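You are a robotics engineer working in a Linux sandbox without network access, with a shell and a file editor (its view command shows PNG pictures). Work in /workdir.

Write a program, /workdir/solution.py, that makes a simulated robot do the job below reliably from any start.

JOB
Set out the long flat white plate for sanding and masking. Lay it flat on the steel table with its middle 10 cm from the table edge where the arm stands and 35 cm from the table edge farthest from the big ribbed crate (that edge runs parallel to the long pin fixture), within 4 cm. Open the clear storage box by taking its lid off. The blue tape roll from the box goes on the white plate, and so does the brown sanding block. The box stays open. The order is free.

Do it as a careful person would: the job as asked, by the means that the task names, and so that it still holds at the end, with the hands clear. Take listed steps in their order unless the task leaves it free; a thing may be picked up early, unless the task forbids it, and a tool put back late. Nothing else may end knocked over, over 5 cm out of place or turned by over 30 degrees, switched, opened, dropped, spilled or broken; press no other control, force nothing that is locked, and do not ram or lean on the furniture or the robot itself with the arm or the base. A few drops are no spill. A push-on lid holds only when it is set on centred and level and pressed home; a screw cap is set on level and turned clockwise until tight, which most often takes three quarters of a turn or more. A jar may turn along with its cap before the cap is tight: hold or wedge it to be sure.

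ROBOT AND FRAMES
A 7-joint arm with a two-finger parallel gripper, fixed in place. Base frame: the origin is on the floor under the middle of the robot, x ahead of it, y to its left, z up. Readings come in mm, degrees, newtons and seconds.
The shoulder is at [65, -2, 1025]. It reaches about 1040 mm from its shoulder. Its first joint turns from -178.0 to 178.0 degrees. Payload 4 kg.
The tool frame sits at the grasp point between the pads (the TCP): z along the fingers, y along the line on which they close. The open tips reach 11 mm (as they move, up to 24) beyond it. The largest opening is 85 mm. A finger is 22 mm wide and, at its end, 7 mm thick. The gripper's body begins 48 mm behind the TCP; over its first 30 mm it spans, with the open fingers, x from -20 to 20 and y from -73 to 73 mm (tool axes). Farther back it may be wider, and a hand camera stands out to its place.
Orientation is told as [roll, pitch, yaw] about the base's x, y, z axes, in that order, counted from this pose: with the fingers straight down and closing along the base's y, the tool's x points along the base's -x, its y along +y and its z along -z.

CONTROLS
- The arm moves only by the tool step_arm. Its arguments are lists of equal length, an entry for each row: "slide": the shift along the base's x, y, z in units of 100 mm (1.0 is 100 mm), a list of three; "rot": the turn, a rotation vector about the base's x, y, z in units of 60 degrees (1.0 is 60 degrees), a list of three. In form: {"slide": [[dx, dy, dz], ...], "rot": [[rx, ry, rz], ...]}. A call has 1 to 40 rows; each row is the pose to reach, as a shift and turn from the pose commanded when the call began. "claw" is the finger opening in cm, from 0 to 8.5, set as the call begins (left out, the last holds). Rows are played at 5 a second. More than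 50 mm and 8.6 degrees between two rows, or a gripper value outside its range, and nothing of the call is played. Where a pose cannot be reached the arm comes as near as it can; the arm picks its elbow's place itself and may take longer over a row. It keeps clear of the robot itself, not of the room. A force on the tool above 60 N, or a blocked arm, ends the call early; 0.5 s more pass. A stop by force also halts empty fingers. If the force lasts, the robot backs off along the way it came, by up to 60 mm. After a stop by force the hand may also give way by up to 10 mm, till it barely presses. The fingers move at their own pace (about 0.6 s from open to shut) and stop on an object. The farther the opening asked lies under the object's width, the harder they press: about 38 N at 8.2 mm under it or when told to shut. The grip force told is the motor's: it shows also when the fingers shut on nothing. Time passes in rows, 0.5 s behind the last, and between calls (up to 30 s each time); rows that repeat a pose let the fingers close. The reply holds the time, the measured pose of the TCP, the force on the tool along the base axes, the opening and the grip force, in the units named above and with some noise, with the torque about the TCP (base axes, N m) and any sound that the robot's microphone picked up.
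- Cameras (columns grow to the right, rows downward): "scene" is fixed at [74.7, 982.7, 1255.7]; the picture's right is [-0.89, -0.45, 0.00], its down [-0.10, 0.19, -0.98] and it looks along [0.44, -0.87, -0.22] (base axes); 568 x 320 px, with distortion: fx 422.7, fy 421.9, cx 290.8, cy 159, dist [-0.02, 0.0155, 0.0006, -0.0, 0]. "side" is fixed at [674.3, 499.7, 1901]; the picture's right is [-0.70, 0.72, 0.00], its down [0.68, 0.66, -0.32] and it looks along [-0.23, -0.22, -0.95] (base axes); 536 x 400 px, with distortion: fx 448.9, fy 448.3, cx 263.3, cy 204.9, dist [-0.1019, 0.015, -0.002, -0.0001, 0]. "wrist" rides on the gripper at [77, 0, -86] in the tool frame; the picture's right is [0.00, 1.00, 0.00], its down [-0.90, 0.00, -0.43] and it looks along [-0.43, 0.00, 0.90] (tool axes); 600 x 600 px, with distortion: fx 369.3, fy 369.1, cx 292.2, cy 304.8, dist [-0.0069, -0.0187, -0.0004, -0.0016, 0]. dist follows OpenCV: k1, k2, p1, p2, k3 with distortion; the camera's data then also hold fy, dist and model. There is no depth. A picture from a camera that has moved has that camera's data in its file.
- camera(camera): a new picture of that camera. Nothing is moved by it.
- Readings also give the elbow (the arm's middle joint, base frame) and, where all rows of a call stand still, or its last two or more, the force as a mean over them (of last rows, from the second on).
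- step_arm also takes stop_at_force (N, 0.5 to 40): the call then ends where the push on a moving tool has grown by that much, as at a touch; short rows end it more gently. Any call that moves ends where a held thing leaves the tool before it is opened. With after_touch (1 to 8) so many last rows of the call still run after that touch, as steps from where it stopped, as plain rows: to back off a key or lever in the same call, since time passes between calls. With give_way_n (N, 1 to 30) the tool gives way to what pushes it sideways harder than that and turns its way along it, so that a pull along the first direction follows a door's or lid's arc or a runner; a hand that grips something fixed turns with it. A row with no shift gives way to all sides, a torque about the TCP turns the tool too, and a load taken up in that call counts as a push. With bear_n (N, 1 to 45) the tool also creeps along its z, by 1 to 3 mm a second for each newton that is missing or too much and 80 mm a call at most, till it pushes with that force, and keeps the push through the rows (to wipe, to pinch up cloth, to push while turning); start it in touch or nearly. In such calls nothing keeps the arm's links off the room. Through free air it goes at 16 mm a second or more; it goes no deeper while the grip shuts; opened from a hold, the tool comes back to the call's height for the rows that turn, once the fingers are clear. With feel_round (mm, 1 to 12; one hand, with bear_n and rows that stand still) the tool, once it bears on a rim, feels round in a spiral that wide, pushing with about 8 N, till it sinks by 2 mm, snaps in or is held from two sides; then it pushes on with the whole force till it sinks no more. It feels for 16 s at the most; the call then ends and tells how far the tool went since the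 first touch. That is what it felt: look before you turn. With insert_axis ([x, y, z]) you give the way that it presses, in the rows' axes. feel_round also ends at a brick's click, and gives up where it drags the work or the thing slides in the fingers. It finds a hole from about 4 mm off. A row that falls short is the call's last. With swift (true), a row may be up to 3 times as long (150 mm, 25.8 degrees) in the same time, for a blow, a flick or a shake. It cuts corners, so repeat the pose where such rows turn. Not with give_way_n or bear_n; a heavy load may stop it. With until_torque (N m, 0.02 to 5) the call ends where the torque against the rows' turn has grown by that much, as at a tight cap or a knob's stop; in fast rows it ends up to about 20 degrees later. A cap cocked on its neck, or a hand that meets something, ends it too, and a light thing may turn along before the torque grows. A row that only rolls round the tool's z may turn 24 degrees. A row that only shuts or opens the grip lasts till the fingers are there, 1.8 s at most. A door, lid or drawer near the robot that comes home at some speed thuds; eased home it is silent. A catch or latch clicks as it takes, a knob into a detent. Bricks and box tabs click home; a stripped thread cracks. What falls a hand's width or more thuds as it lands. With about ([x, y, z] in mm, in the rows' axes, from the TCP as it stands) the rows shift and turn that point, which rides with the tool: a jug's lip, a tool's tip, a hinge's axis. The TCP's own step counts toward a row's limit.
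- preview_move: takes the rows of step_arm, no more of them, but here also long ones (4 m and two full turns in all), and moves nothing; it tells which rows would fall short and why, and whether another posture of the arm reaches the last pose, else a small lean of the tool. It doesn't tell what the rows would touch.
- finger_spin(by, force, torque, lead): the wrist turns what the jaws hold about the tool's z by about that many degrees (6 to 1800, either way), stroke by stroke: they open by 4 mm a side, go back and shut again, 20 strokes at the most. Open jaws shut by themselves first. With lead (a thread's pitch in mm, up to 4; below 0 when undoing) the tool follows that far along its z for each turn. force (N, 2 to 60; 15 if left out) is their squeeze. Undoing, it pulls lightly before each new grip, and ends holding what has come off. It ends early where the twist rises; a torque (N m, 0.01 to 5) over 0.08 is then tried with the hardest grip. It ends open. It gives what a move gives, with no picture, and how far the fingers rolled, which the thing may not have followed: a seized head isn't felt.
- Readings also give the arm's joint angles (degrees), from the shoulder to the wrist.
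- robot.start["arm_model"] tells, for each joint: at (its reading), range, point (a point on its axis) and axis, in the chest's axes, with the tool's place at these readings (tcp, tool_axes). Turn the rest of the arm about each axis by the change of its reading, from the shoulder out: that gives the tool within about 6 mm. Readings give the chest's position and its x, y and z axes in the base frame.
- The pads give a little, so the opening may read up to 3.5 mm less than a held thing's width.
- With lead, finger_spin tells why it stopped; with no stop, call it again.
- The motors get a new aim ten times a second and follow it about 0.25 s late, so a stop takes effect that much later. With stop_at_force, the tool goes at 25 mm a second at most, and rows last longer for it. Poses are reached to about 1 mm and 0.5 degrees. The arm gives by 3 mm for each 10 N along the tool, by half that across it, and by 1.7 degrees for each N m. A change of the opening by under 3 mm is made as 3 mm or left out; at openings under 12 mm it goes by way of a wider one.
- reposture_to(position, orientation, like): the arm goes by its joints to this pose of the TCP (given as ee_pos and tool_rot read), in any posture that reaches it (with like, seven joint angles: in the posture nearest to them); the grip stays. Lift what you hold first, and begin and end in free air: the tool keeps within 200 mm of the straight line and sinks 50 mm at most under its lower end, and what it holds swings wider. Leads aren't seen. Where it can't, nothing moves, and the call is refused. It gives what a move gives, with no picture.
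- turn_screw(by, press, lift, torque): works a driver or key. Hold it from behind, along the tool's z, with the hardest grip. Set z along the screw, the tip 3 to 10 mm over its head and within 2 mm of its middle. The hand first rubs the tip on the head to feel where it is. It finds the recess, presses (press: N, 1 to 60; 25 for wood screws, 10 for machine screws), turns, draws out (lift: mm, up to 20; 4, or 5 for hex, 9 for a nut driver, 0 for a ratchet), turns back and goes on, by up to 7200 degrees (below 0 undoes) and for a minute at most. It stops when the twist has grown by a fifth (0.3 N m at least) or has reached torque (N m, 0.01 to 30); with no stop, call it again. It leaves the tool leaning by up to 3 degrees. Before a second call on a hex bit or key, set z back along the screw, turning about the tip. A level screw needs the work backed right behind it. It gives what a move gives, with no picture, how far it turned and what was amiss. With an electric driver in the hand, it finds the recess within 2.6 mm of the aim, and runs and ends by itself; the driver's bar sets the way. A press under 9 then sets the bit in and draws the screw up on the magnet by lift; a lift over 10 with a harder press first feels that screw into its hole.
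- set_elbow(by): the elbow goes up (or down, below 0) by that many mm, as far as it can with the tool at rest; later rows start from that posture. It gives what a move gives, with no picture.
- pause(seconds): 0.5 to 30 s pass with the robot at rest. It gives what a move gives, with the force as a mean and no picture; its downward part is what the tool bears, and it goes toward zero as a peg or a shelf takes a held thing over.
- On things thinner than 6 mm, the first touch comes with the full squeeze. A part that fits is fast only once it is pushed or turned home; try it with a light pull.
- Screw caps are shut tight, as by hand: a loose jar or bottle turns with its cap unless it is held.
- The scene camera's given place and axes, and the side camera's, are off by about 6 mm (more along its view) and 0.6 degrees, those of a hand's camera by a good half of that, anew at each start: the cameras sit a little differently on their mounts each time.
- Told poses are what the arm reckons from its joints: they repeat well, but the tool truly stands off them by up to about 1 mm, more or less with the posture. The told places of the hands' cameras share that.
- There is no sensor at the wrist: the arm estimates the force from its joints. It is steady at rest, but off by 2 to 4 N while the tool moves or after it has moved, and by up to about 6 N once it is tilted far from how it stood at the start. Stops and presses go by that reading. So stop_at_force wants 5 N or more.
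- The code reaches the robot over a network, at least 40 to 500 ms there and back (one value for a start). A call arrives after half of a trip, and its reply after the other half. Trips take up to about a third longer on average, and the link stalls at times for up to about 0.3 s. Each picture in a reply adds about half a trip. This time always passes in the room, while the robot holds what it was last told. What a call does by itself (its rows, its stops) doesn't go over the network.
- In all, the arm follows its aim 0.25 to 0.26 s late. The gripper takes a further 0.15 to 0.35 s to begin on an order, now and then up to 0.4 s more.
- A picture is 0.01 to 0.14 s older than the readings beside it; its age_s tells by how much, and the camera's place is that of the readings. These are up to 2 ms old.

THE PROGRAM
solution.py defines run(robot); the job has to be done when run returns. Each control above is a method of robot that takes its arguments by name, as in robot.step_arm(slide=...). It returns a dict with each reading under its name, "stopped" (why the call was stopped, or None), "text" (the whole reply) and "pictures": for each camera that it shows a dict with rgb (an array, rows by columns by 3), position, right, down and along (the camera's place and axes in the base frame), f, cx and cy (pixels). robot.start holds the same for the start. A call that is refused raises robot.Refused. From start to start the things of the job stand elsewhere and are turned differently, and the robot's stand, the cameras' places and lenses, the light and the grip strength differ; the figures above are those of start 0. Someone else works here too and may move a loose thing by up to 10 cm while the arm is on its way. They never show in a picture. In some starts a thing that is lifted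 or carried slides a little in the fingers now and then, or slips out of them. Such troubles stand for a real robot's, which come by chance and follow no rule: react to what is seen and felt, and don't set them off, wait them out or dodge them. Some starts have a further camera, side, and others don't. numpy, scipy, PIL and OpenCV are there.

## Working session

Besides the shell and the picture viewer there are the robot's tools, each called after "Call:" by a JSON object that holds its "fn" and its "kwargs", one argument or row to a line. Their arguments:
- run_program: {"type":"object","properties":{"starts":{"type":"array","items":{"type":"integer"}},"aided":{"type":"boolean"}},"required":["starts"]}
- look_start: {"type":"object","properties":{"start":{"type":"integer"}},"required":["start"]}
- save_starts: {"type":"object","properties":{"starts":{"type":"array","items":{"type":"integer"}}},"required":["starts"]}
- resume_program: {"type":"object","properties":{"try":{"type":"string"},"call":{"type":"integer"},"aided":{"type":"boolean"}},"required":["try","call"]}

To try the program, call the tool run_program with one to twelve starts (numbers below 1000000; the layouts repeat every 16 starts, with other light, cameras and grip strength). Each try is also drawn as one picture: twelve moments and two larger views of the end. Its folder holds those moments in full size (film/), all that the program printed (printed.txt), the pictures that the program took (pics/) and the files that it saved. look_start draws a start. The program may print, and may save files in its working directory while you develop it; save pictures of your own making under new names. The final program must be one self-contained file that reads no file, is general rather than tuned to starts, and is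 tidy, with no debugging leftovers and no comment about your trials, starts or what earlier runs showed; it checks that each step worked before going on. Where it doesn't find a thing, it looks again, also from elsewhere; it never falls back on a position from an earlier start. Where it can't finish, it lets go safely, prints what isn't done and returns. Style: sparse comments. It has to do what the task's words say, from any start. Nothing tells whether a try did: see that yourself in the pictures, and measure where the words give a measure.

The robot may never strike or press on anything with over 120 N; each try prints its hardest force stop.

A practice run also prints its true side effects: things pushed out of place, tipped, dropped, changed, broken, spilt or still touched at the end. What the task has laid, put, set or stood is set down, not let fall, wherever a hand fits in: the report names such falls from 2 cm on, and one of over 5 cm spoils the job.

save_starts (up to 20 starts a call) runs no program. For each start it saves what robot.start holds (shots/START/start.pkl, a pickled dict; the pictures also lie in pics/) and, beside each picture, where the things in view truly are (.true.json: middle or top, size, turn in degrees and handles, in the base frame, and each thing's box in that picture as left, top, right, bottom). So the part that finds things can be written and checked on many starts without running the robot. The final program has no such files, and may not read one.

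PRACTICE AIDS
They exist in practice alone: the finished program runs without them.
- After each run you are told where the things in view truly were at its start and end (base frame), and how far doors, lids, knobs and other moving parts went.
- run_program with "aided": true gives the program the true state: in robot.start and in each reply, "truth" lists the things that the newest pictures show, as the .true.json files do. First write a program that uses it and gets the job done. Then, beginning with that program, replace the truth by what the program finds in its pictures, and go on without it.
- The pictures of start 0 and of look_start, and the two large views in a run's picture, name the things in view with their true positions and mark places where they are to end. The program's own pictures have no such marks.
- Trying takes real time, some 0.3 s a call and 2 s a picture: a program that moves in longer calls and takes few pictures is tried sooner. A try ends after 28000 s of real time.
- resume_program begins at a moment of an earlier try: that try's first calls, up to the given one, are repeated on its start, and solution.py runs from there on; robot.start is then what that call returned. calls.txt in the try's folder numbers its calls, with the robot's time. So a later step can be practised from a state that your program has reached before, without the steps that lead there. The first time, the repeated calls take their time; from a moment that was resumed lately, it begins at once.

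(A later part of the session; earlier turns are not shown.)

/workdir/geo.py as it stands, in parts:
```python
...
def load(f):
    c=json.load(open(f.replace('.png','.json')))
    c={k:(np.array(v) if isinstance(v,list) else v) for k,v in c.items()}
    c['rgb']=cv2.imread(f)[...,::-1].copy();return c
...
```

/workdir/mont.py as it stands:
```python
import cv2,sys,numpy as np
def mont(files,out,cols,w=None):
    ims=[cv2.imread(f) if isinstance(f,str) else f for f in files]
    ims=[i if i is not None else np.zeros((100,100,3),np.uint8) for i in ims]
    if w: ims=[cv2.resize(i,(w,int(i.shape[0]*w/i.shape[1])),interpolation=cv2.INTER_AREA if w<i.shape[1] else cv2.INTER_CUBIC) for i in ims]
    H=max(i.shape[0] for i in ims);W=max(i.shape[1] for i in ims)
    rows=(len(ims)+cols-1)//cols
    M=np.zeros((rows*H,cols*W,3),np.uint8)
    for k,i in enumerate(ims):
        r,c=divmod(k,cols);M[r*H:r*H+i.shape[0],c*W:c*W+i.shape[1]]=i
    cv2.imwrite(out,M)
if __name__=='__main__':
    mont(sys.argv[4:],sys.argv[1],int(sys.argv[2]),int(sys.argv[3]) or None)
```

View /workdir/v/a.png

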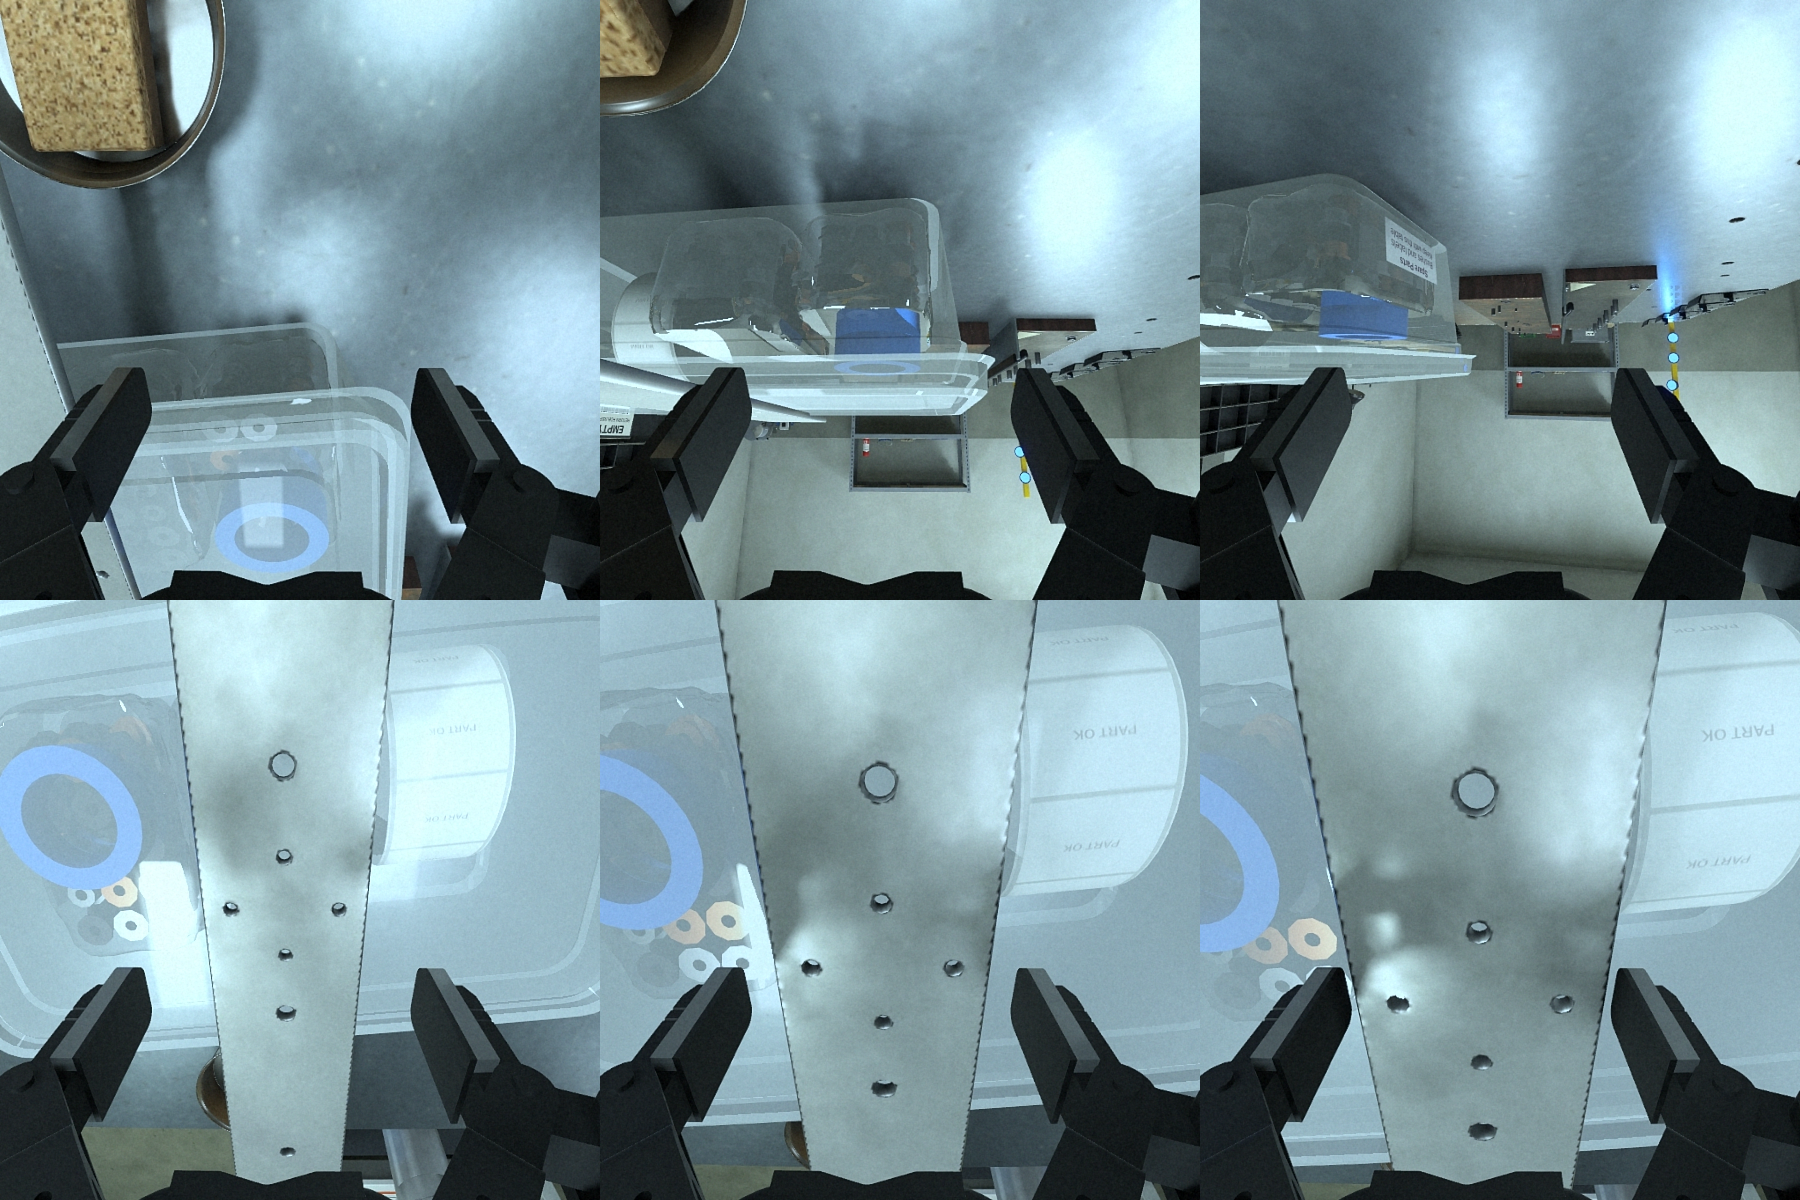

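View /workdir/v/b.png

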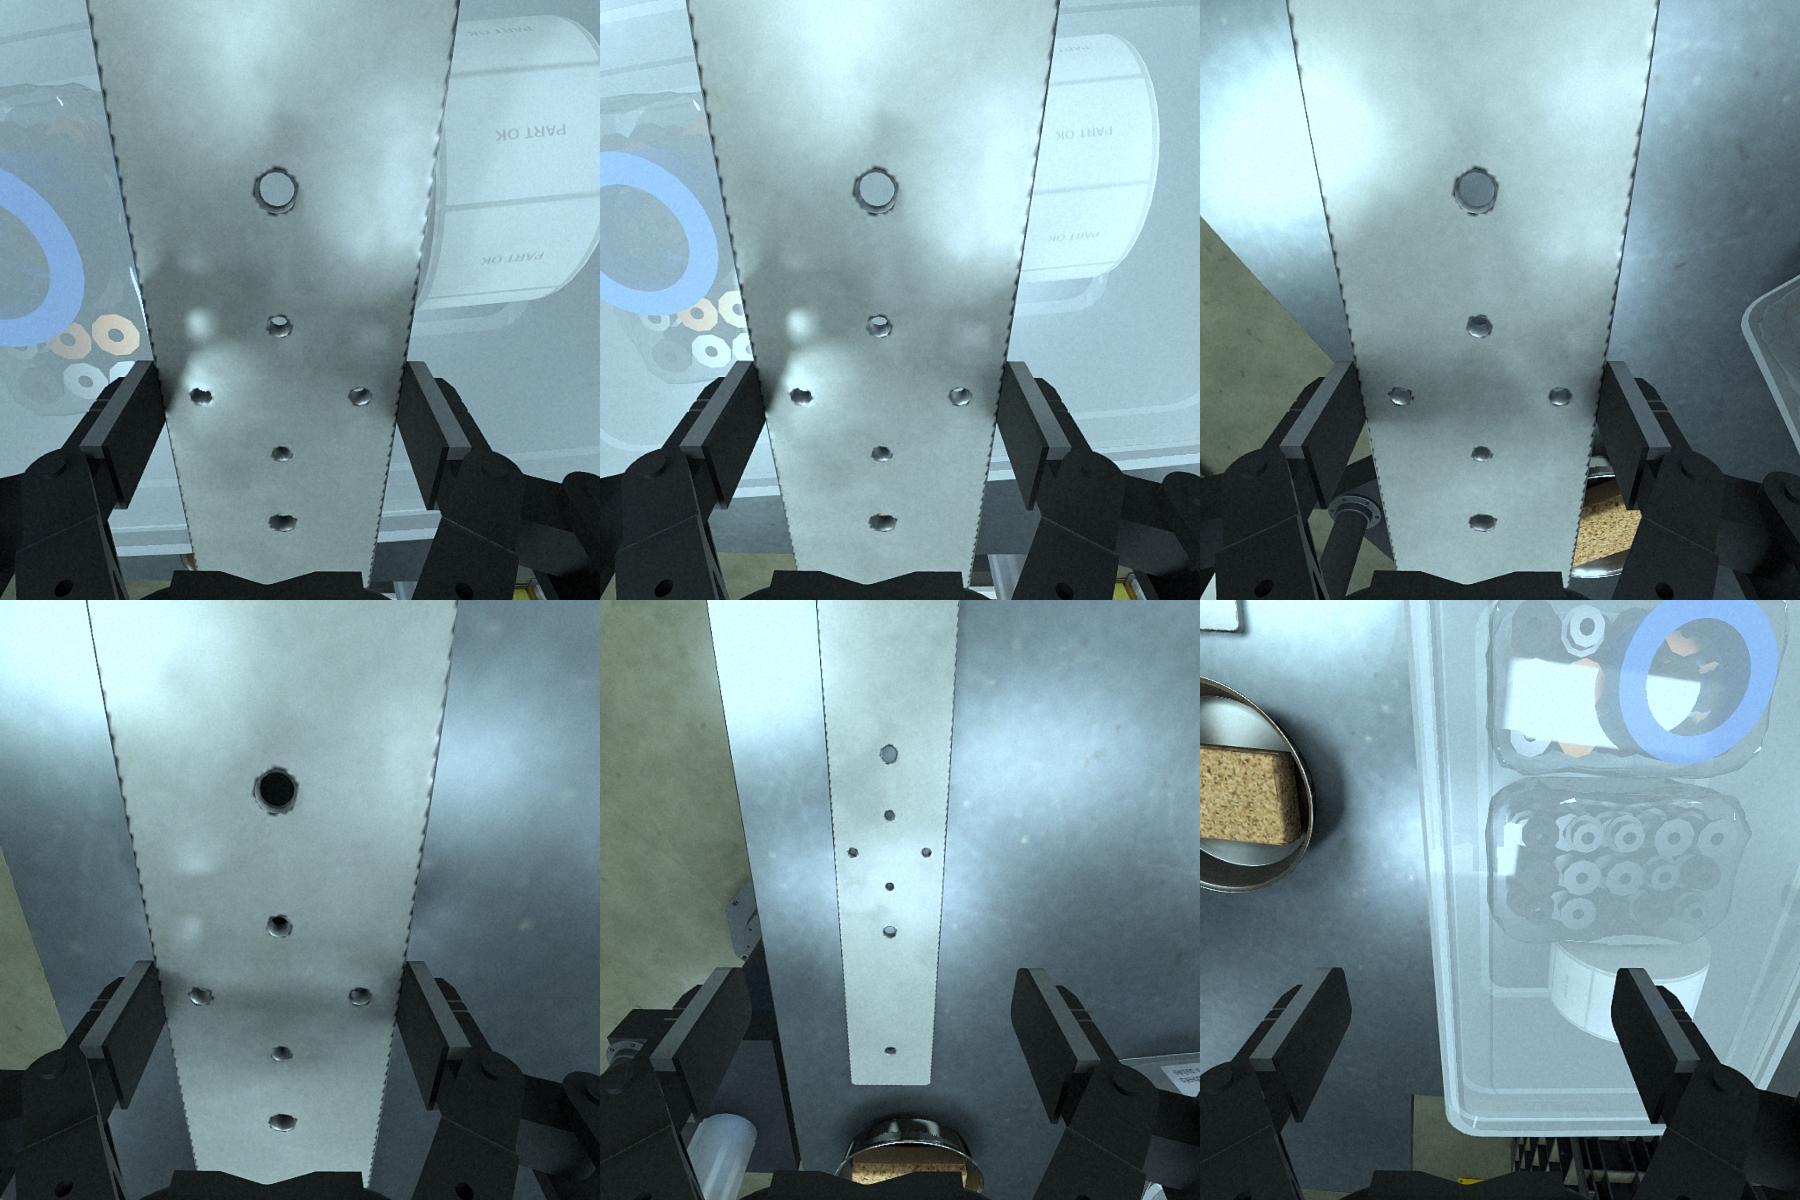

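```bash
cd /workdir; df -h . | tail -1; python3 mont.py v/a.png 4 480 shots/{1,2,3,4,5,6,7,8,10,11,13,14}/pics/000_side.png; python3 - <<E
import pickle,numpy as np
for s in range(16):
    d=pickle.load(open(f'shots/{s}/start.pkl','rb'))
    print(s,d['ee_pos'],d['joint angles'],{k:np.round(v['position']).tolist() for k,v in d['pictures'].items() if k!='wrist'})
E
```

```text
/dev/vda        252G  1.6G   80G   2% /
0 [176.3, 332.6, 1168.4] [70.7, 5.4, 0.2, 78.4, -0.1, 96.2, 109.5] {'scene': [75.0, 983.0, 1256.0], 'side': [674.0, 500.0, 1901.0]}
1 [367.8, -78.8, 1224.9] [1.8, 1.8, 17.4, 71.8, -0.6, 106.5, -164.6] {'scene': [-22.0, 865.0, 1429.0], 'side': [485.0, 547.0, 1927.0]}
2 [375.5, 26.6, 1168.4] [-61.6, 25.1, -102.1, 82.1, 25.1, 102.2, 144.0] {'scene': [-411.0, 900.0, 1588.0], 'side': [392.0, 262.0, 2300.0]}
3 [369.0, -74.7, 1169.1] [-129.1, -27.8, -70.6, 82.0, -27.4, 106.0, -127.5] {'scene': [-145.0, 825.0, 1424.0], 'side': [655.0, 116.0, 2004.0]}
4 [205.1, 315.4, 1168.5] [66.3, 4.7, 1.4, 79.1, -0.1, 96.2, 115.0] {'scene': [391.0, 1094.0, 1363.0], 'side': [409.0, 174.0, 2036.0]}
5 [373.9, 41.9, 1168.2] [109.2, -19.9, 74.7, 85.1, 19.5, 99.8, 148.1] {'scene': [651.0, -548.0, 1432.0], 'side': [676.0, 304.0, 1970.0]}
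6 [404.7, 184.2, 1204.7] [13.6, 12.8, -20.3, 63.5, 4.6, 104.3, 147.7] {'scene': [-183.0, 672.0, 1471.0], 'side': [615.0, -44.0, 2307.0]}
7 [371.9, 56.5, 1168.2] [-56.8, 23.6, -100.3, 82.0, 23.7, 101.5, 140.6] {'scene': [2.0, 965.0, 1355.0], 'side': [647.0, 564.0, 1893.0]}
8 [266.1, 264.8, 1169.1] [51.4, 3.2, -0.6, 80.7, 0.1, 96.2, 128.1] {'scene': [628.0, 1449.0, 1391.0], 'side': [534.0, 104.0, 2032.0]}
9 [357.7, 116.6, 1208.3] [122.1, -12.1, 83.9, 76.4, 12.4, 104.6, 144.8] {'scene': [9.0, 1317.0, 1592.0], 'side': [587.0, 414.0, 1948.0]}
10 [364.6, 92.5, 1168.4] [-52.6, 17.6, -93.2, 81.8, 17.8, 98.8, 141.9] {'scene': [-184.0, 759.0, 1287.0], 'side': [799.0, 75.0, 1988.0]}
11 [347.3, 145.4, 1251.1] [15.3, 4.5, -13.0, 63.9, 1.1, 111.7, 152.1] {'scene': [1036.0, 902.0, 1359.0], 'side': [596.0, 224.0, 2032.0]}
12 [273.5, 259.2, 1168.7] [50.0, 3.1, -0.3, 80.8, 0.1, 96.0, 129.7] {'scene': [462.0, -463.0, 1464.0], 'side': [628.0, 620.0, 1904.0]}
13 [219.3, 305.7, 1168.3] [62.3, 4.4, 0.1, 79.5, -0.1, 96.1, 117.8] {'scene': [182.0, 1031.0, 1392.0], 'side': [656.0, 567.0, 1904.0]}
14 [371.8, -52.5, 1214.6] [4.6, 1.3, 15.0, 74.2, -0.4, 104.6, -169.7] {'scene': [-255.0, 657.0, 1392.0], 'side': [603.0, 34.0, 2008.0]}
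15 [376.2, -11.4, 1168.5] [105.6, -26.9, 69.9, 85.1, 26.0, 103.4, 148.5] {'scene': [256.0, 1051.0, 1249.0], 'side': [669.0, 384.0, 1935.0]}
```

View /workdir/v/a.png

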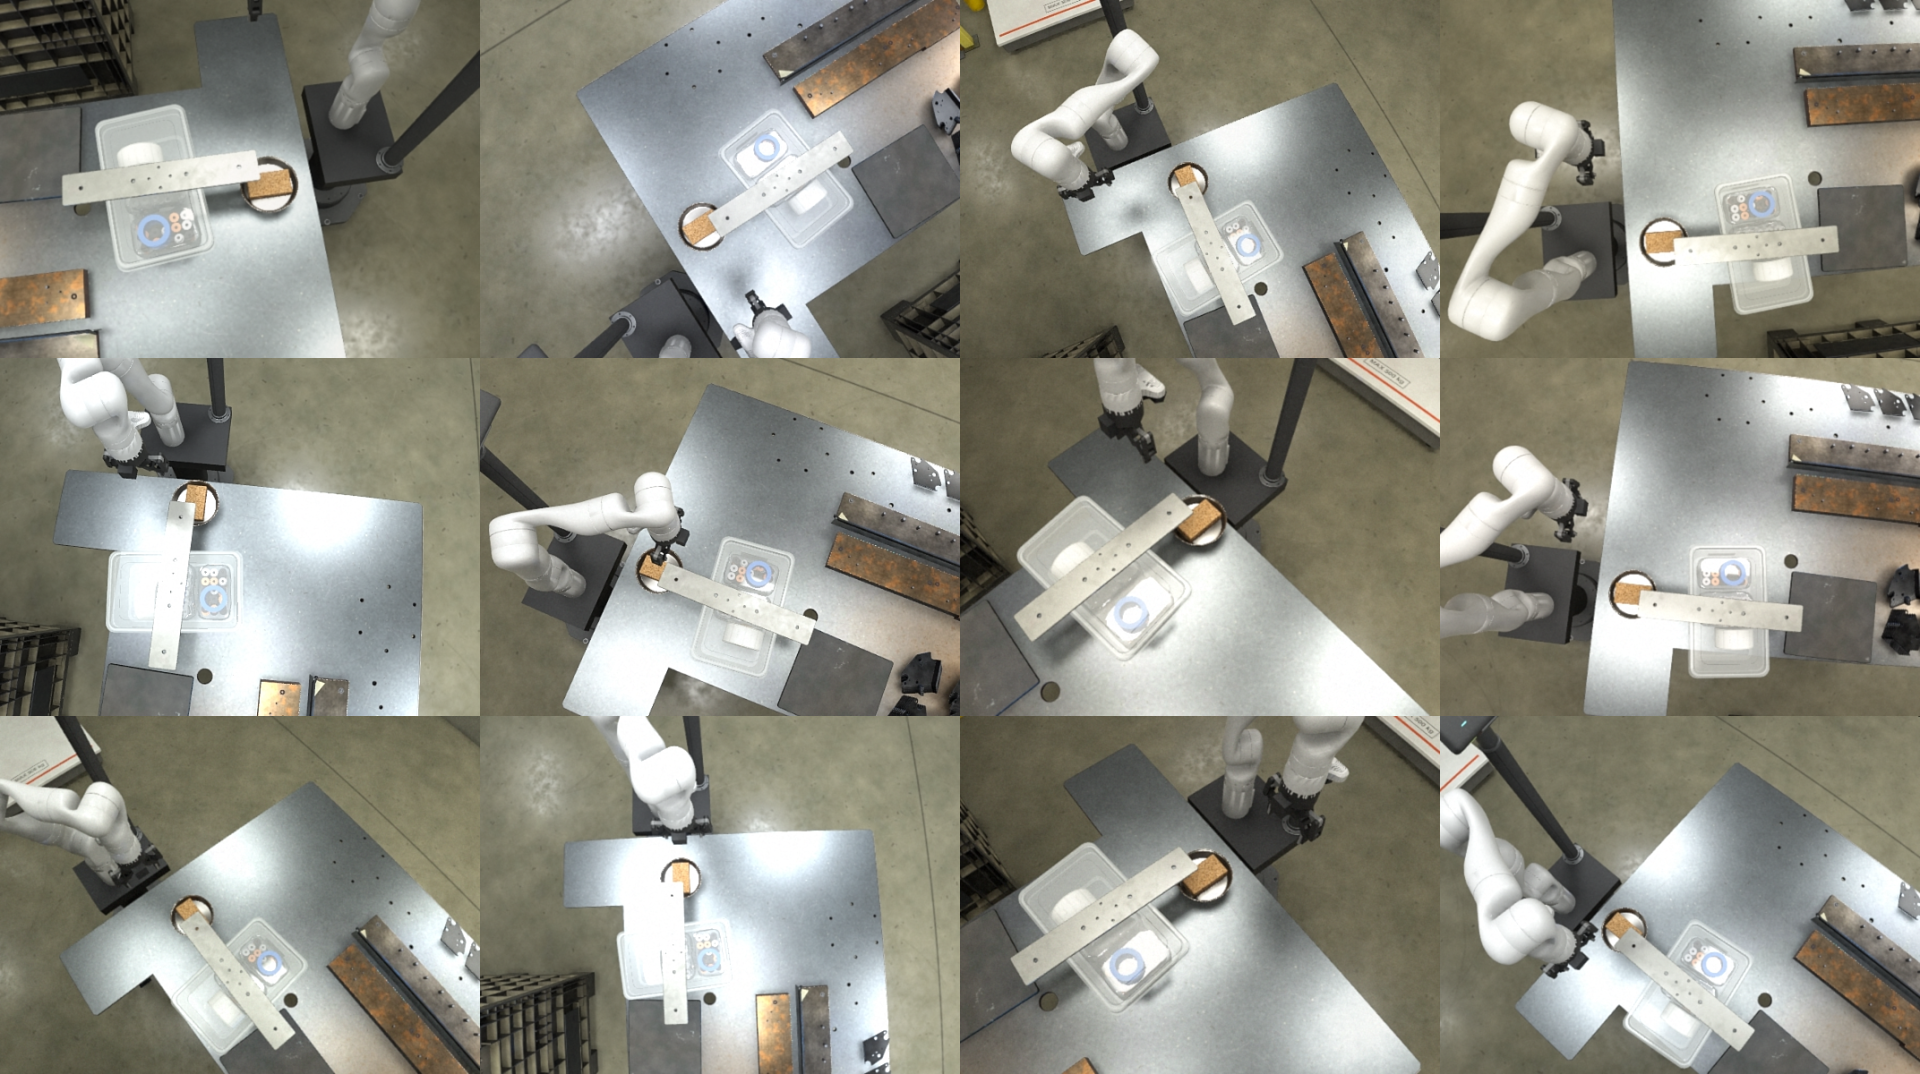

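```bash
mkdir -p /workdir/src && cd /workdir/src && cat > a_head.py <<'E'
"""Lay the white plate out, open the storage box, and put the tape roll and the sanding block on the plate.

Lengths are in mm and angles in degrees. A pose is [x, y, z, heading, lean, roll]: the heading points from
the fingers to the hand camera, the lean tips the fingers that way, and the roll tips them sideways.
"""
from dataclasses import dataclass, replace
from itertools import product

import cv2
import numpy as np
from scipy.ndimage import map_coordinates
from scipy.optimize import minimize
from scipy.spatial.transform import Rotation

TABLE_Z = 900.0
TABLE_BARE = (570.0, 960.0)  # depth and length of the top that is free of fixtures
GOAL = (100.0, 350.0)  # from the near edge and from the edge farthest from the crate

PLATE = (460.0, 76.0, 6.0)
LID = (378.0, 224.0, 17.0)
BOX = (353.0, 207.0, 126.0)
TAPE = (74.0, 74.0, 24.0)
BLOCK = (110.0, 62.0, 30.0)
DISH = (150.0, 150.0, 42.0)
LID_TOP = TABLE_Z + 135
LID_OVERHANG = 11.0  # beyond the box's wall
DISH_FLOOR = TABLE_Z + 18
PACK_TOP = TABLE_Z + 78

SHOULDER = np.array([60.0, 0.0, 1025.0])
UPPER_ARM, FOREARM, HAND = 420.0, 314.0, 309.5
OPEN = 85.0
CLEAR_Z = LID_TOP + 65
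UP = np.array([0.0, 0.0, 1.0])
FLIP = np.diag([1.0, -1.0, -1.0])
ZERO_ROTATION = np.diag([-1.0, 1.0, -1.0])


class Trouble(Exception):
    """A step did not work out."""


def wrap(angle, period=360.0):
    return (angle + period / 2) % period - period / 2


def direction(angle):
    return np.array([np.cos(np.radians(angle)), np.sin(np.radians(angle))])


def azimuth(point):
    return np.degrees(np.arctan2(point[1] - SHOULDER[1], point[0] - SHOULDER[0]))


def facing(angle, wanted, period=180.0):
    """The equivalent of an angle that lies nearest to the wanted one."""
    return wanted + wrap(angle - wanted, period)


@dataclass
class Thing:
    """An upright block or disc; its length lies along the angle."""
    xy: np.ndarray
    top: float
    angle: float
    size: tuple

    @property
    def axes(self):
        return np.array([direction(self.angle), direction(self.angle + 90)])

    @property
    def round(self):
        return self.size[0] == self.size[1]

    @property
    def bottom(self):
        return self.top - self.size[2]

    def local(self, points):
        return (np.asarray(points)[..., :2] - self.xy) @ self.axes.T

    def world(self, points):
        return np.asarray(points) @ self.axes + self.xy

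    def distance(self, points):
        """Horizontal distance from the outline, below 0 inside it."""
        local = self.local(points)
        if self.round:
            return np.linalg.norm(local, axis=-1) - self.size[0] / 2
        beyond = np.abs(local) - np.array(self.size[:2]) / 2
        return np.linalg.norm(np.maximum(beyond, 0), axis=-1) + np.minimum(beyond.max(axis=-1), 0)

    def outline(self):
        ring = direction(np.arange(0, 360, 7.5)).T
        if not self.round:
            ring /= np.abs(ring).max(axis=1, keepdims=True)
        return self.world(ring * self.size[:2] / 2)

    def gap(self, other):
        return min(other.distance(self.outline()).min(), self.distance(other.outline()).min())


E
cat > b_arm.py <<'E'
def rotation(pose):
    return Rotation.from_euler('ZXY', [pose[3], pose[5], -pose[4]], degrees=True).as_matrix() @ FLIP


def shifted(pose, offset):
    return np.r_[pose[:3] + offset, pose[3:]]


def at_height(pose, z):
    return np.r_[pose[:2], z, pose[3:]]


def tip_length(opening):
    return np.interp(opening, [0, 20, 40, 60, 76, 85], [24.2, 23.8, 22, 18.5, 14.5, 11])


def tip_drop(opening, lean):
    """How far the fingertips reach below the TCP."""
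    along, across = direction(lean)
    return tip_length(opening) * along + 11 * abs(across)


def reachable(pose):
    """Whether the arm gets there with its elbow up and some range to spare."""
    fingers = rotation(pose)[:, 2]
    wrist = pose[:3] - HAND * fingers - SHOULDER
    span = np.linalg.norm(wrist)
    if not 255 < span < 722 or np.hypot(*wrist[:2]) < 130 or abs(pose[3] - azimuth(pose)) > 150:
        return False
    line = wrist / span
    rise = UP - line * line[2]
    along = (UPPER_ARM ** 2 - FOREARM ** 2 + span ** 2) / (2 * span)
    elbow = line * along + rise / np.linalg.norm(rise) * np.sqrt(UPPER_ARM ** 2 - along ** 2)
    return (wrist - elbow) @ fingers / FOREARM > np.cos(np.radians(111))


def raised(pose, z):
    """The pose at a height of z or more, moved radially if that brings it within reach."""
    high = at_height(pose, max(z, pose[2]))
    outward = np.r_[direction(azimuth(pose)), 0]
    options = (shifted(high, outward * shift) for shift in sorted(range(-200, 201, 10), key=abs))
    return next(filter(reachable, options), high)


def viewpoint(target, distance, heading=None):
    """A pose whose camera sees the target above the fingers, as steeply as reach allows."""
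    heading = azimuth(target) if heading is None else heading
    for scale in (1, 0.85, 0.7):
        for lean in sorted(range(-10, 70, 4), key=lambda value: abs(value - 20)):
            pose = np.array([0, 0, 0, heading, lean, 0], float)
            pose[:3] = target - rotation(pose) @ (CAMERA_PLACE + CAMERA_AIM * distance * scale)
            if reachable(pose):
                return pose
    raise Trouble('no viewpoint within reach')


CAMERA_PLACE = np.array([77.0, 0.0, -86.0])
CAMERA_AIM = np.array([-0.29, 0.0, 0.957])


class Arm:
    def __init__(self, robot):
        self.robot = robot
        self.reading = robot.start

    @property
    def pose(self):
        position = np.array(self.reading['ee_pos'], float)
        matrix = Rotation.from_euler('xyz', self.reading['tool_rot'], degrees=True).as_matrix() @ ZERO_ROTATION
        heading, roll, lean = Rotation.from_matrix(matrix @ FLIP).as_euler('ZXY', degrees=True)
        return np.r_[position, facing(heading, azimuth(position), 360), -lean, roll]

    @property
    def opening(self):
        return self.reading['grip_width']

    def rows(self, poses):
        start = self.pose
        turns = [Rotation.from_matrix(rotation(pose) @ rotation(start).T).as_rotvec(degrees=True) for pose in poses]
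        return dict(slide=[((pose[:3] - start[:3]) / 100).tolist() for pose in poses],
                    rot=[(turn / 60).tolist() for turn in turns])

    def play(self, poses, **options):
        """Run one call. True if it ended at a touch that was asked for."""
        self.reading = self.robot.step_arm(**self.rows(poses), **options)
        reason = self.reading['stopped']
        if reason and 'as much as was asked' in reason:
            return True
        if reason:
            raise Trouble(reason)
        if np.linalg.norm(self.pose[:3] - poses[-1][:3]) > 12:
            raise Trouble('the arm fell short of a pose')
        return False

    def move(self, goal, step=30.0, **options):
        start = self.pose
        change = goal - start
        count = int(max(np.linalg.norm(change[:3]) / step, np.abs(change[3:]).sum() / 5.5)) + 1
        shares = np.arange(1, count + 1) / count
        if count > 3 and 'stop_at_force' not in options:
            shares = np.r_[0.3 / count, shares[:-1], 1 - 0.3 / count, 1]
        poses = [start + change * share for share in shares]
        for first in range(0, len(poses), 30):
            if self.play(poses[first:first + 30], **options):
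                return True
        return False

    def feel(self, goal, force=6.0):
        """Go slowly toward a pose. True if something was touched on the way."""
        return self.move(goal, step=4.0, stop_at_force=force)

    def rise(self, height, step=15.0):
        self.move(shifted(self.pose, UP * height), step)

    def reposture(self, goal):
        bearing = azimuth(goal)
        angles = Rotation.from_matrix(rotation(goal) @ ZERO_ROTATION).as_euler('xyz', degrees=True)
        self.reading = self.robot.reposture_to(position=goal[:3].tolist(), orientation=angles.tolist(),
                                               like=[bearing, 20, 0, 60, 0, 90, goal[3] - bearing])
        if self.reading['stopped']:
            raise Trouble(self.reading['stopped'])

    def travel(self, goal, height=CLEAR_Z, step=40.0):
        """Go to a pose by way of a height that clears what stands on the table."""
        if self.pose[2] < height - 3:
            self.move(raised(self.pose, height), step)
        over = raised(goal, height)
        self.move(over, step)
        if goal[2] < height:
            self.move(goal, step)

    def grip(self, opening):
        self.play([self.pose] * 3, claw=opening / 10)

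    def picture(self):
        self.reading = self.robot.pause(seconds=0.5)
        return self.robot.camera(camera='wrist')['pictures']['wrist']


E
cat > d_job.py <<'E'
SURVEY = ((480, 5, 1340, 32), (560, 30, 1330, 32), (560, 66, 1330, 32), (290, 35, 1250, 20))
HOVER = 35.0


def polar_pose(radius, bearing, z, lean):
    return np.r_[SHOULDER[:2] + radius * direction(bearing), z, bearing, lean, 0]


def grasp_pose(xy, tip_z, heading, headroom, opening=OPEN):
    """The most upright grasp that leaves room to lift, or None."""
    for lean in sorted(range(-30, 41, 2), key=abs):
        drop = tip_drop(opening, lean)
        pads = xy - direction(heading) * tip_length(opening) * np.sin(np.radians(lean))
        pose = np.r_[pads, tip_z + drop, heading, lean, 0]
        if reachable(pose) and reachable(shifted(pose, UP * headroom)):
            return pose
    return None


class LidGrip:
    """Poses that pinch the middle of a lid's long edge, one finger under its skirt and one on top."""

    def __init__(self, pitch, side):
        self.pitch, self.side = pitch, side
        self.depth = (LID_OVERHANG - 0.7) / np.cos(np.radians(pitch))

    def pose(self, tip, heading, opening):
        """The pose that puts the tip of the lower pad at a point, the fingers pointing along the heading."""
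        pose = np.r_[tip, heading + 90 * self.side, 0, (self.pitch - 90) * self.side]
        axes = rotation(pose)
        return shifted(pose, axes[:, 1] * self.side * opening / 2 - axes[:, 2] * tip_length(opening))

    def pinch(self, tilt):
        cosine, sine = direction(self.pitch - tilt)
        return (LID[2] + self.depth * sine) / cosine

    def hinged(self, edge, heading, tilt, hinge, opening=None):
        """The pose at the edge of a lid that is tilted about a hinge, given as (ahead, above) of that edge."""
        ahead = np.r_[direction(heading), 0]
        cosine, sine = direction(tilt)
        forward = hinge[0] * (1 - cosine) - hinge[1] * sine + self.depth * direction(self.pitch)[0]
        upward = hinge[1] * (1 - cosine) + hinge[0] * sine - self.depth * direction(self.pitch)[1]
        return self.pose(edge + ahead * forward + UP * upward, heading, opening or self.pinch(tilt))

    def ready(self, edge, heading):
        return self.pose(edge - np.r_[direction(heading) * 18, 12], heading, 50)

    def opening_arc(self, edge, heading):
        ahead = np.r_[direction(heading), 0]
        tilts = np.r_[0.3, 0.6, 1, 1.5, 2, 3, 4, 5, np.linspace(6, self.pitch, 22)]
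        return [self.hinged(edge + ahead * 6 * tilt / self.pitch, heading, tilt, (LID[1] - 9, 8)) for tilt in tilts]

    def laying_arc(self, edge, heading):
        ahead = np.r_[direction(heading), 0]
        return [self.hinged(edge + ahead * 14 * (1 - tilt / self.pitch), heading, tilt, (LID[1], 0), 45)
                for tilt in np.linspace(self.pitch, 5.5, 20)]


def near_edge(lid):
    """The bottom middle of the long edge that faces the robot, and the heading from there across the lid."""
    heading = facing(lid.angle + 90, azimuth(lid.xy))
    return np.r_[lid.xy - direction(heading) * LID[1] / 2, lid.bottom], heading


class Job:
    def __init__(self, robot):
        self.arm = Arm(robot)
        self.eye = Eye(self.arm)
        self.table = self.dish = self.box = self.lid = self.plate = self.tape = self.block = None
        self.box_open = False

    def look_from(self, pose):
        self.arm.travel(pose)
        return self.eye.look()

    def look_at(self, thing, distance, heading=None):
        return self.look_from(viewpoint(np.r_[thing.xy, thing.top], distance, heading))

    def survey(self):
        self.arm.grip(OPEN)
        self.arm.reposture(polar_pose(*SURVEY[0]))
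        views = [self.look_from(polar_pose(*place)) for place in SURVEY]
        self.table = find_table(views)
        self.plate = find_plate(views)
        self.box = find_box(views)
        self.dish = find_dish(views)
        self.block = find_block(views)

    @property
    def goal(self):
        return self.table.world([GOAL[0], -GOAL[1]])

    def table_margin(self, thing):
        depth, along = self.table.local(thing.outline()).T
        return min(depth.min(), TABLE_BARE[0] - depth.max(), -along.max(), TABLE_BARE[1] + along.min())

    def plate_spot(self):
        """Near the goal, clear of the dish and the box, and as nearly along the table's edge as that allows."""
        def cost(spot):
            room = min(spot.gap(self.dish), spot.gap(self.box) - 20)
            overhang = max(0, -self.table_margin(spot))
            turn = wrap(spot.angle - self.table.angle - 90, 180)
            miss = np.linalg.norm(spot.xy - self.goal)
            return 20 * max(0, 16 - room) + miss + 0.5 * overhang + 0.3 * abs(turn) - 0.1 * turn

        shifts = [np.zeros(2)] + [direction(angle) * size for angle in range(0, 360, 45) for size in (8, 16)]
        spot = min((Thing(self.goal + shift, TABLE_Z + PLATE[2], self.table.angle + angle, PLATE)
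                    for shift, angle in product(shifts, range(0, 180, 5))), key=cost)
        if min(spot.gap(self.dish), spot.gap(self.box)) < 4:
            raise Trouble('there is no room for the plate')
        return spot

    def lay_plate(self):
        arm = self.arm
        self.plate = find_plate([self.look_at(self.plate, 260)], self.plate)
        for _ in range(4):
            heading = facing(self.plate.angle, azimuth(self.plate.xy))
            grasp = grasp_pose(self.plate.xy, self.plate.bottom, heading, HOVER)
            seen = find_plate([self.look_from(shifted(grasp, UP * HOVER))], self.plate)
            moved = np.linalg.norm(seen.xy - self.plate.xy)
            self.plate = seen
            if moved < 6:
                break
        heading = facing(self.plate.angle, azimuth(self.plate.xy))
        grasp = grasp_pose(self.plate.xy, self.plate.bottom, heading, HOVER)
        spot = self.plate_spot()
        arm.move(shifted(grasp, UP * 14))
        arm.feel(shifted(grasp, UP * -8))
        if arm.pose[2] > grasp[2] + 3.5:
            raise Trouble('a finger landed on the plate')
        arm.rise(tip_drop(PLATE[1], grasp[4]) - tip_drop(OPEN, grasp[4]) - 0.3)
        arm.grip(0)
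        if abs(arm.opening - PLATE[1]) > 4:
            raise Trouble('the plate is not between the fingers')
        find_plate([self.eye.look()], self.plate)
        held = arm.pose
        height = held[2] - self.plate.bottom
        arm.rise(25, step=8)
        heading = facing(spot.angle, azimuth(spot.xy) + 20)
        back = np.linalg.norm(grasp[:2] - self.plate.xy) * np.sign(grasp[4])
        down = np.r_[spot.xy - direction(heading) * back, TABLE_Z + height, heading, held[4:]]
        arm.move(at_height(down, arm.pose[2]), step=25)
        arm.move(shifted(down, UP * 18), step=20)
        find_plate([self.eye.look()], spot)
        if not arm.feel(shifted(down, UP * -8)):
            raise Trouble('the plate did not meet the table')
        arm.grip(OPEN)
        arm.rise(40)
        self.plate = find_plate([self.look_at(spot, 330)], spot)

    def lid_spot(self, grip):
        """A place on the bare table for the lid, with room for the hand beside it."""
        options = []
        for depth, along, turn in product(range(130, 460, 15), range(120, 800, 15), range(0, 91, 15)):
            spot = Thing(self.table.world([depth, -along]), TABLE_Z + LID[2], self.table.angle + 90 + turn, LID)
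            if min(thing.distance(spot.xy) for thing in (self.box, self.plate, self.dish)) < LID[1] / 2:
                continue
            room = min(self.table_margin(spot) + 5, spot.gap(self.box) - 15, spot.gap(self.plate), spot.gap(self.dish))
            if room < 0:
                continue
            edge, heading = near_edge(spot)
            hand = Thing(edge[:2] - direction(heading) * 40, 0, heading, (80, 50, 0))
            room = min(room, hand.gap(self.plate), hand.gap(self.dish) - 60, hand.gap(self.box) - 100)
            options.append((min(room, 45) - 0.1 * turn - 0.02 * np.linalg.norm(spot.xy - self.box.xy), spot))
        for _, spot in sorted(options, key=lambda option: -option[0]):
            arc = grip.laying_arc(*near_edge(spot))
            if all(map(reachable, (arc[0], arc[-1], shifted(arc[0], UP * 160)))):
                return spot
        raise Trouble('there is no room for the lid')

    def open_box(self):
        arm = self.arm
        self.box = find_box([self.look_at(self.box, 380)], self.box)
        edge, heading = near_edge(self.box)
        for side, pitch in product((1, -1), (36, 39, 42, 45, 48)):
            grip = LidGrip(pitch, side)
            ready, arc = grip.ready(edge, heading), grip.opening_arc(edge, heading)
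            if all(map(reachable, (ready, arc[-1], shifted(arc[-1], UP * 40)))):
                break
        else:
            raise Trouble('the lid is out of reach')
        spot = self.lid_spot(grip)
        ahead = np.r_[direction(heading), 0]
        find_box([self.look_from(raised(shifted(ready, ahead * -25), CLEAR_Z))], self.box)
        arm.move(shifted(ready, ahead * -10), claw=5.0)
        find_box([self.eye.look()], self.box)
        if not arm.feel(shifted(ready, ahead * 45), 5):
            raise Trouble('the box was not felt')
        edge = edge + ahead * ((arm.pose[:3] - ready[:3]) @ ahead - 18 - LID_OVERHANG)
        here, pinch = arm.pose, grip.hinged(edge, heading, 0, (0, 0))
        arm.play([here + (pinch - here) * share for share in (0, 0.33, 0.66, 1, 1, 1)], claw=0)
        arm.play(grip.opening_arc(edge, heading))
        if abs(arm.opening - LID[2]) > 5:
            raise Trouble('the lid is not between the fingers')
        arm.move(shifted(arm.pose, UP * 40 + ahead * 15), step=10)
        self.eye.look()
        edge, heading = near_edge(spot)
        down = grip.hinged(edge, heading, grip.pitch, (LID[1], 0))
        arm.move(at_height(down, arm.pose[2]), step=20)
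        arm.move(shifted(down, UP * 25), step=20)
        arm.feel(down)
        here, arc = arm.pose, grip.laying_arc(edge, heading)
        arm.play([here + (arc[0] - here) * share for share in (0, 0.33, 0.66, 1, 1, 1)], claw=4.5)
        arm.play(arc)
        arm.feel(shifted(arm.pose, UP * -18), 5)
        ahead = np.r_[direction(heading), 0]
        arm.move(shifted(arm.pose, ahead * -30 + UP * 1.5), step=4)
        arm.move(shifted(arm.pose, ahead * -15 + UP * 80))
        arm.grip(OPEN)
        self.lid = find_lid([self.look_at(spot, 420)], spot)
        self.box_open = True

    def grasp_for(self, thing):
        bearing = azimuth(thing.xy)
        if thing.size == BLOCK:
            return grasp_pose(thing.xy, thing.bottom + 12, facing(thing.angle, bearing), 70)
        best = facing(self.box.angle, bearing + 20)
        for heading in (best + np.sign(bearing - best) * turn for turn in range(0, 91, 15)):
            pose = grasp_pose(thing.xy, thing.bottom + 10, heading, 70)
            if pose is not None and abs(pose[4]) <= 8 + abs(heading - best) / 3:
                return pose
        raise Trouble('out of reach')

    def put_on_plate(self, thing, find, along):
        arm = self.arm
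        thing = find([self.look_at(thing, 260)], thing)
        for _ in range(4):
            grasp = self.grasp_for(thing)
            seen = find([self.look_from(shifted(grasp, UP * 60))], thing)
            moved = np.linalg.norm(seen.xy - thing.xy)
            thing = seen
            if moved < 6:
                break
        grasp = self.grasp_for(thing)
        arm.move(shifted(grasp, UP * 30))
        if arm.feel(grasp):
            raise Trouble('a finger landed on something')
        arm.grip(0)
        if abs(arm.opening - thing.size[1]) > 6:
            raise Trouble('nothing between the fingers')
        find([self.eye.look()], thing)
        held = arm.pose
        arm.rise(70)
        xy = self.plate.xy + direction(facing(self.plate.angle, 90)) * along
        heading = facing(self.plate.angle, azimuth(xy) + 20) if thing.size == BLOCK else azimuth(xy)
        back = np.linalg.norm(grasp[:2] - thing.xy) * np.sign(grasp[4])
        down = np.r_[xy - direction(heading) * back, self.plate.top + held[2] - thing.bottom, heading, held[4:]]
        arm.move(at_height(down, arm.pose[2]))
        arm.move(shifted(down, UP * 20), step=20)
        find([self.eye.look()], thing)
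        arm.feel(shifted(down, UP * -8))
        arm.grip(OPEN)
        arm.rise(50)
        return replace(thing, xy=xy, top=self.plate.top + thing.size[2], angle=heading)

    def run(self):
        self.survey()
        self.lay_plate()
        self.open_box()
        self.tape = find_tape([self.look_at(self.box, 330)])
        self.tape = self.put_on_plate(self.tape, find_tape, 70)
        self.block = self.put_on_plate(self.block, find_block, -60)
        self.look_at(self.plate, 330)


def run(robot):
    Job(robot).run()
E
cat > aided.py <<'E'
TRUTH = {}
class Eye:
    def __init__(s, arm): s.arm = arm
    def look(s): return s.arm.picture()
def _t(name, size, turn=0):
    t = TRUTH[name]
    return Thing(np.array(t['centre'][:2], float), t['foot_top_z'][1], t['yaw'] + turn, size)
def find_table(v):
    c = TRUTH['bare table strip']['top']; return Thing(np.array([c[0] - 130, c[1] + 605.]), 900, 0, (0, 1, 0))
def find_plate(v, n=None): return _t('flat white plate', PLATE)
def find_box(v, n=None): return replace(_t('clear storage box', LID, 90), top=LID_TOP)
def find_lid(v, n=None): return n
def find_dish(v, n=None): return _t('steel parts dish', DISH)
def find_block(v, n=None): return _t('sanding block', BLOCK)
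def find_tape(v, n=None): return _t('tape roll', TAPE)


E
cat > dev.py <<'E'


import json as _json, sys as _sys, traceback as _tb
_LOG = []
_SEEN = {}
def _where():
    f = _sys._getframe(2); out = []
    while f:
        if f.f_code.co_name in ('survey', 'lay_plate', 'open_box', 'put_on_plate', 'run') or (isinstance(f.f_locals.get('self'), Job) and f.f_code.co_name not in ('look_from', 'look_at')):
            out.append('%s:%d' % (f.f_code.co_name, f.f_lineno))
        f = f.f_back
    return out[0] if out else ''
class _Spy:
    def __init__(s, robot):
        s.r = robot; s.start = robot.start; s.Refused = robot.Refused; s.n = 0; s.f = open('trace.txt', 'w'); s.note(robot.start); s.last = robot.start
    def note(s, r):
        for t in r.get('truth', []):
            if 'TRUTH' in globals(): TRUTH[t['name']] = t
            if 'centre' in t:
                key = (tuple(t['centre']), t['yaw'], t['tilt'])
                old = _SEEN.get(t['name'])
                if old is None or np.abs(np.subtract(old[0], key[0])).max() > 1.5 or abs(wrap(old[1] - key[1])) > 1.5 or abs(old[2] - key[2]) > 1.5:
                    _SEEN[t['name']] = key; print('      TRUE', t['name'], *key, file=s.f)
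    def __getattr__(s, name):
        def call(**kw):
            w = _where()
            try: r = getattr(s.r, name)(**kw)
            except s.Refused as e:
                print('REFUSED', w, name, str(e)[:200], file=s.f); s.f.flush(); raise
            s.n += 1
            if name == 'camera':
                _LOG.append(dict(n=s.n, where=w, truth=r.get('truth'), ee_pos=s.last['ee_pos'], tool_rot=s.last['tool_rot'], w=s.last['grip_width']))
                _json.dump(_LOG, open('log.json', 'w')); print(s.n, w, 'camera', len(_LOG) - 1, file=s.f)
            elif 'ee_pos' in r:
                s.last = r
                extra = [(k, v) for k, v in r.items() if k not in ('stopped', 'text', 'time', 'ee_pos', 'tool_rot', 'force', 'mean force', 'ft_torque', 'grip_width', 'grasp_force', 'joint angles', 'elbow', 'chest position', 'chest axes', 'truth', 'pictures', "joints allow a turn about the tool's z of", 'arm_model')]
                print(s.n, w, name[:5], len(kw.get('slide', [])), 't', r['time'], r['ee_pos'], [round(v) for v in r['tool_rot']], 'F', r['force'], 'w', r['grip_width'], 'q', [round(v) for v in r['joint angles']], (r['stopped'] or '')[:70], extra or '', file=s.f)
            s.note(r); s.f.flush()
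            return r
        return call
_run = run
def run(robot):
    spy = _Spy(robot)
    try: _run(spy)
    except Exception:
        print('CRASH', _tb.format_exc()[-700:])
        spy.camera(camera='wrist')
E
cat a_head.py b_arm.py aided.py d_job.py dev.py > ../solution.py; cd ..; cat > plan_test.py <<'E'
exec(open('solution.py').read())
import time
Bs=[(642,211),(642,237),(642,287),(686,185),(642,60),(660,135),(642,125),(589,185),(692,66),(642,260),(760,135),(693,85),(642,220),(642,194),(642,52),(642,199)]
Es=[(240,850),(240,900),(240,900),(240,950),(240,900),(290,900),(240,850),(240,950),(290,900),(240,950),(290,900),(240,850),(240,950),(240,900),(240,850),(240,850)]
print([reachable(polar_pose(*p)) for p in SURVEY])
for k,(B,E) in enumerate(zip(Bs,Es)):
    j=Job.__new__(Job);B=np.array(B,float)
    j.table=Thing(np.array(E,float),900,0,(0,1,0));j.box=Thing(B,1035,96,LID);j.dish=Thing(B+(-282,15),942,0,DISH)
    t=time.time();j.plate=s=j.plate_spot();t1=time.time()
    g=grasp_pose(B+(-22,-5),1035,0,HOVER)
    edge,heading=near_edge(j.box)
    for side, pitch in product((1, -1), (36, 39, 42, 45, 48)):
        grip = LidGrip(pitch, side)
        ready, arc = grip.ready(edge, heading), grip.opening_arc(edge, heading)
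        if all(map(reachable, (ready, arc[-1], shifted(arc[-1], UP * 40)))): break
    try: l=j.lid_spot(grip);l=(l.xy,l.angle,round(l.gap(j.box)),round(l.gap(j.plate)),round(j.table_margin(l)))
    except Trouble as e: l=e
    t2=time.time()
    tg=j.grasp_for(Thing(B+(9,108),1002,0,TAPE))
    print(k,'plate',(s.xy-j.goal).round(),s.angle,'gap %.0f %.0f'%(s.gap(j.dish),s.gap(j.box)),'lean',g[4],'lid',side,pitch,l,'tape',tg[3:5].round(),'%.1f %.1f'%(t1-t,t2-t1))
E
python3 plan_test.py
```

```text
[np.True_, np.True_, np.True_, np.True_]
0 plate [0. 0.] 65 gap 21 164 lean 0.0 lid 1 36 (array([625., 625.]), 105, 20, 19, 13) tape [66. 10.] 0.5 2.4
1 plate [0. 0.] 70 gap 18 169 lean 0.0 lid 1 36 (array([610., 645.]), 105, 16, 10, 43) tape [66. 12.] 0.4 2.8
2 plate [0. 0.] 60 gap 28 153 lean 2.0 lid 1 36 there is no room for the lid tape [66. 18.] 0.5 2.4
3 plate [0. 0.] 90 gap 97 177 lean 2.0 lid 1 36 (array([610., 635.]), 105, 62, 75, 43) tape [66. 18.] 0.5 3.8
4 plate [0. 0.] 90 gap 170 157 lean 0.0 lid 1 36 (array([640., 510.]), 90, 61, 150, 58) tape [96.  0.] 0.4 4.4
5 plate [0. 0.] 90 gap 95 101 lean 0.0 lid 1 36 (array([660., 600.]), 105, 69, 75, 43) tape [81. 10.] 0.4 3.9
6 plate [0. 0.] 90 gap 55 133 lean 0.0 lid 1 36 (array([610., 580.]), 105, 63, 75, 43) tape [96.  6.] 0.4 3.6
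7 plate [0. 0.] 90 gap 95 80 lean 0.0 lid 1 36 (array([610., 635.]), 105, 52, 75, 43) tape [96.  0.] 0.5 3.8
8 plate [0. 0.] 90 gap 164 154 lean 0.0 lid 1 36 (array([690., 525.]), 90, 70, 150, 58) tape [66. 10.] 0.4 3.7
9 plate [0. 0.] 90 gap 20 133 lean 0.0 lid 1 36 (array([595., 710.]), 120, 45, 26, 20) tape [66. 16.] 0.4 3.2
10 plate [0. 0.] 90 gap 102 201 lean 12.0 lid 1 36 (array([660., 585.]), 105, 67, 75, 43) tape [36. 22.] 0.5 4.1
11 plate [0. 0.] 90 gap 98 184 lean 0.0 lid 1 36 (array([655., 535.]), 90, 63, 165, 43) tape [66. 12.] 0.4 4.2
12 plate [0. 0.] 90 gap 60 133 lean 0.0 lid 1 36 (array([595., 650.]), 105, 39, 60, 58) tape [66. 12.] 0.4 3.8
13 plate [0. 0.] 90 gap 36 133 lean 0.0 lid 1 36 (array([610., 645.]), 105, 59, 77, 43) tape [81. 12.] 0.4 3.0
14 plate [0. 0.] 90 gap 128 139 lean 0.0 lid 1 36 (array([640., 505.]), 90, 64, 150, 58) tape [96.  0.] 0.3 3.3
15 plate [0. 0.] 65 gap 28 170 lean 0.0 lid 1 36 (array([640., 625.]), 105, 31, 33, 13) tape [81. 12.] 0.4 2.1
```

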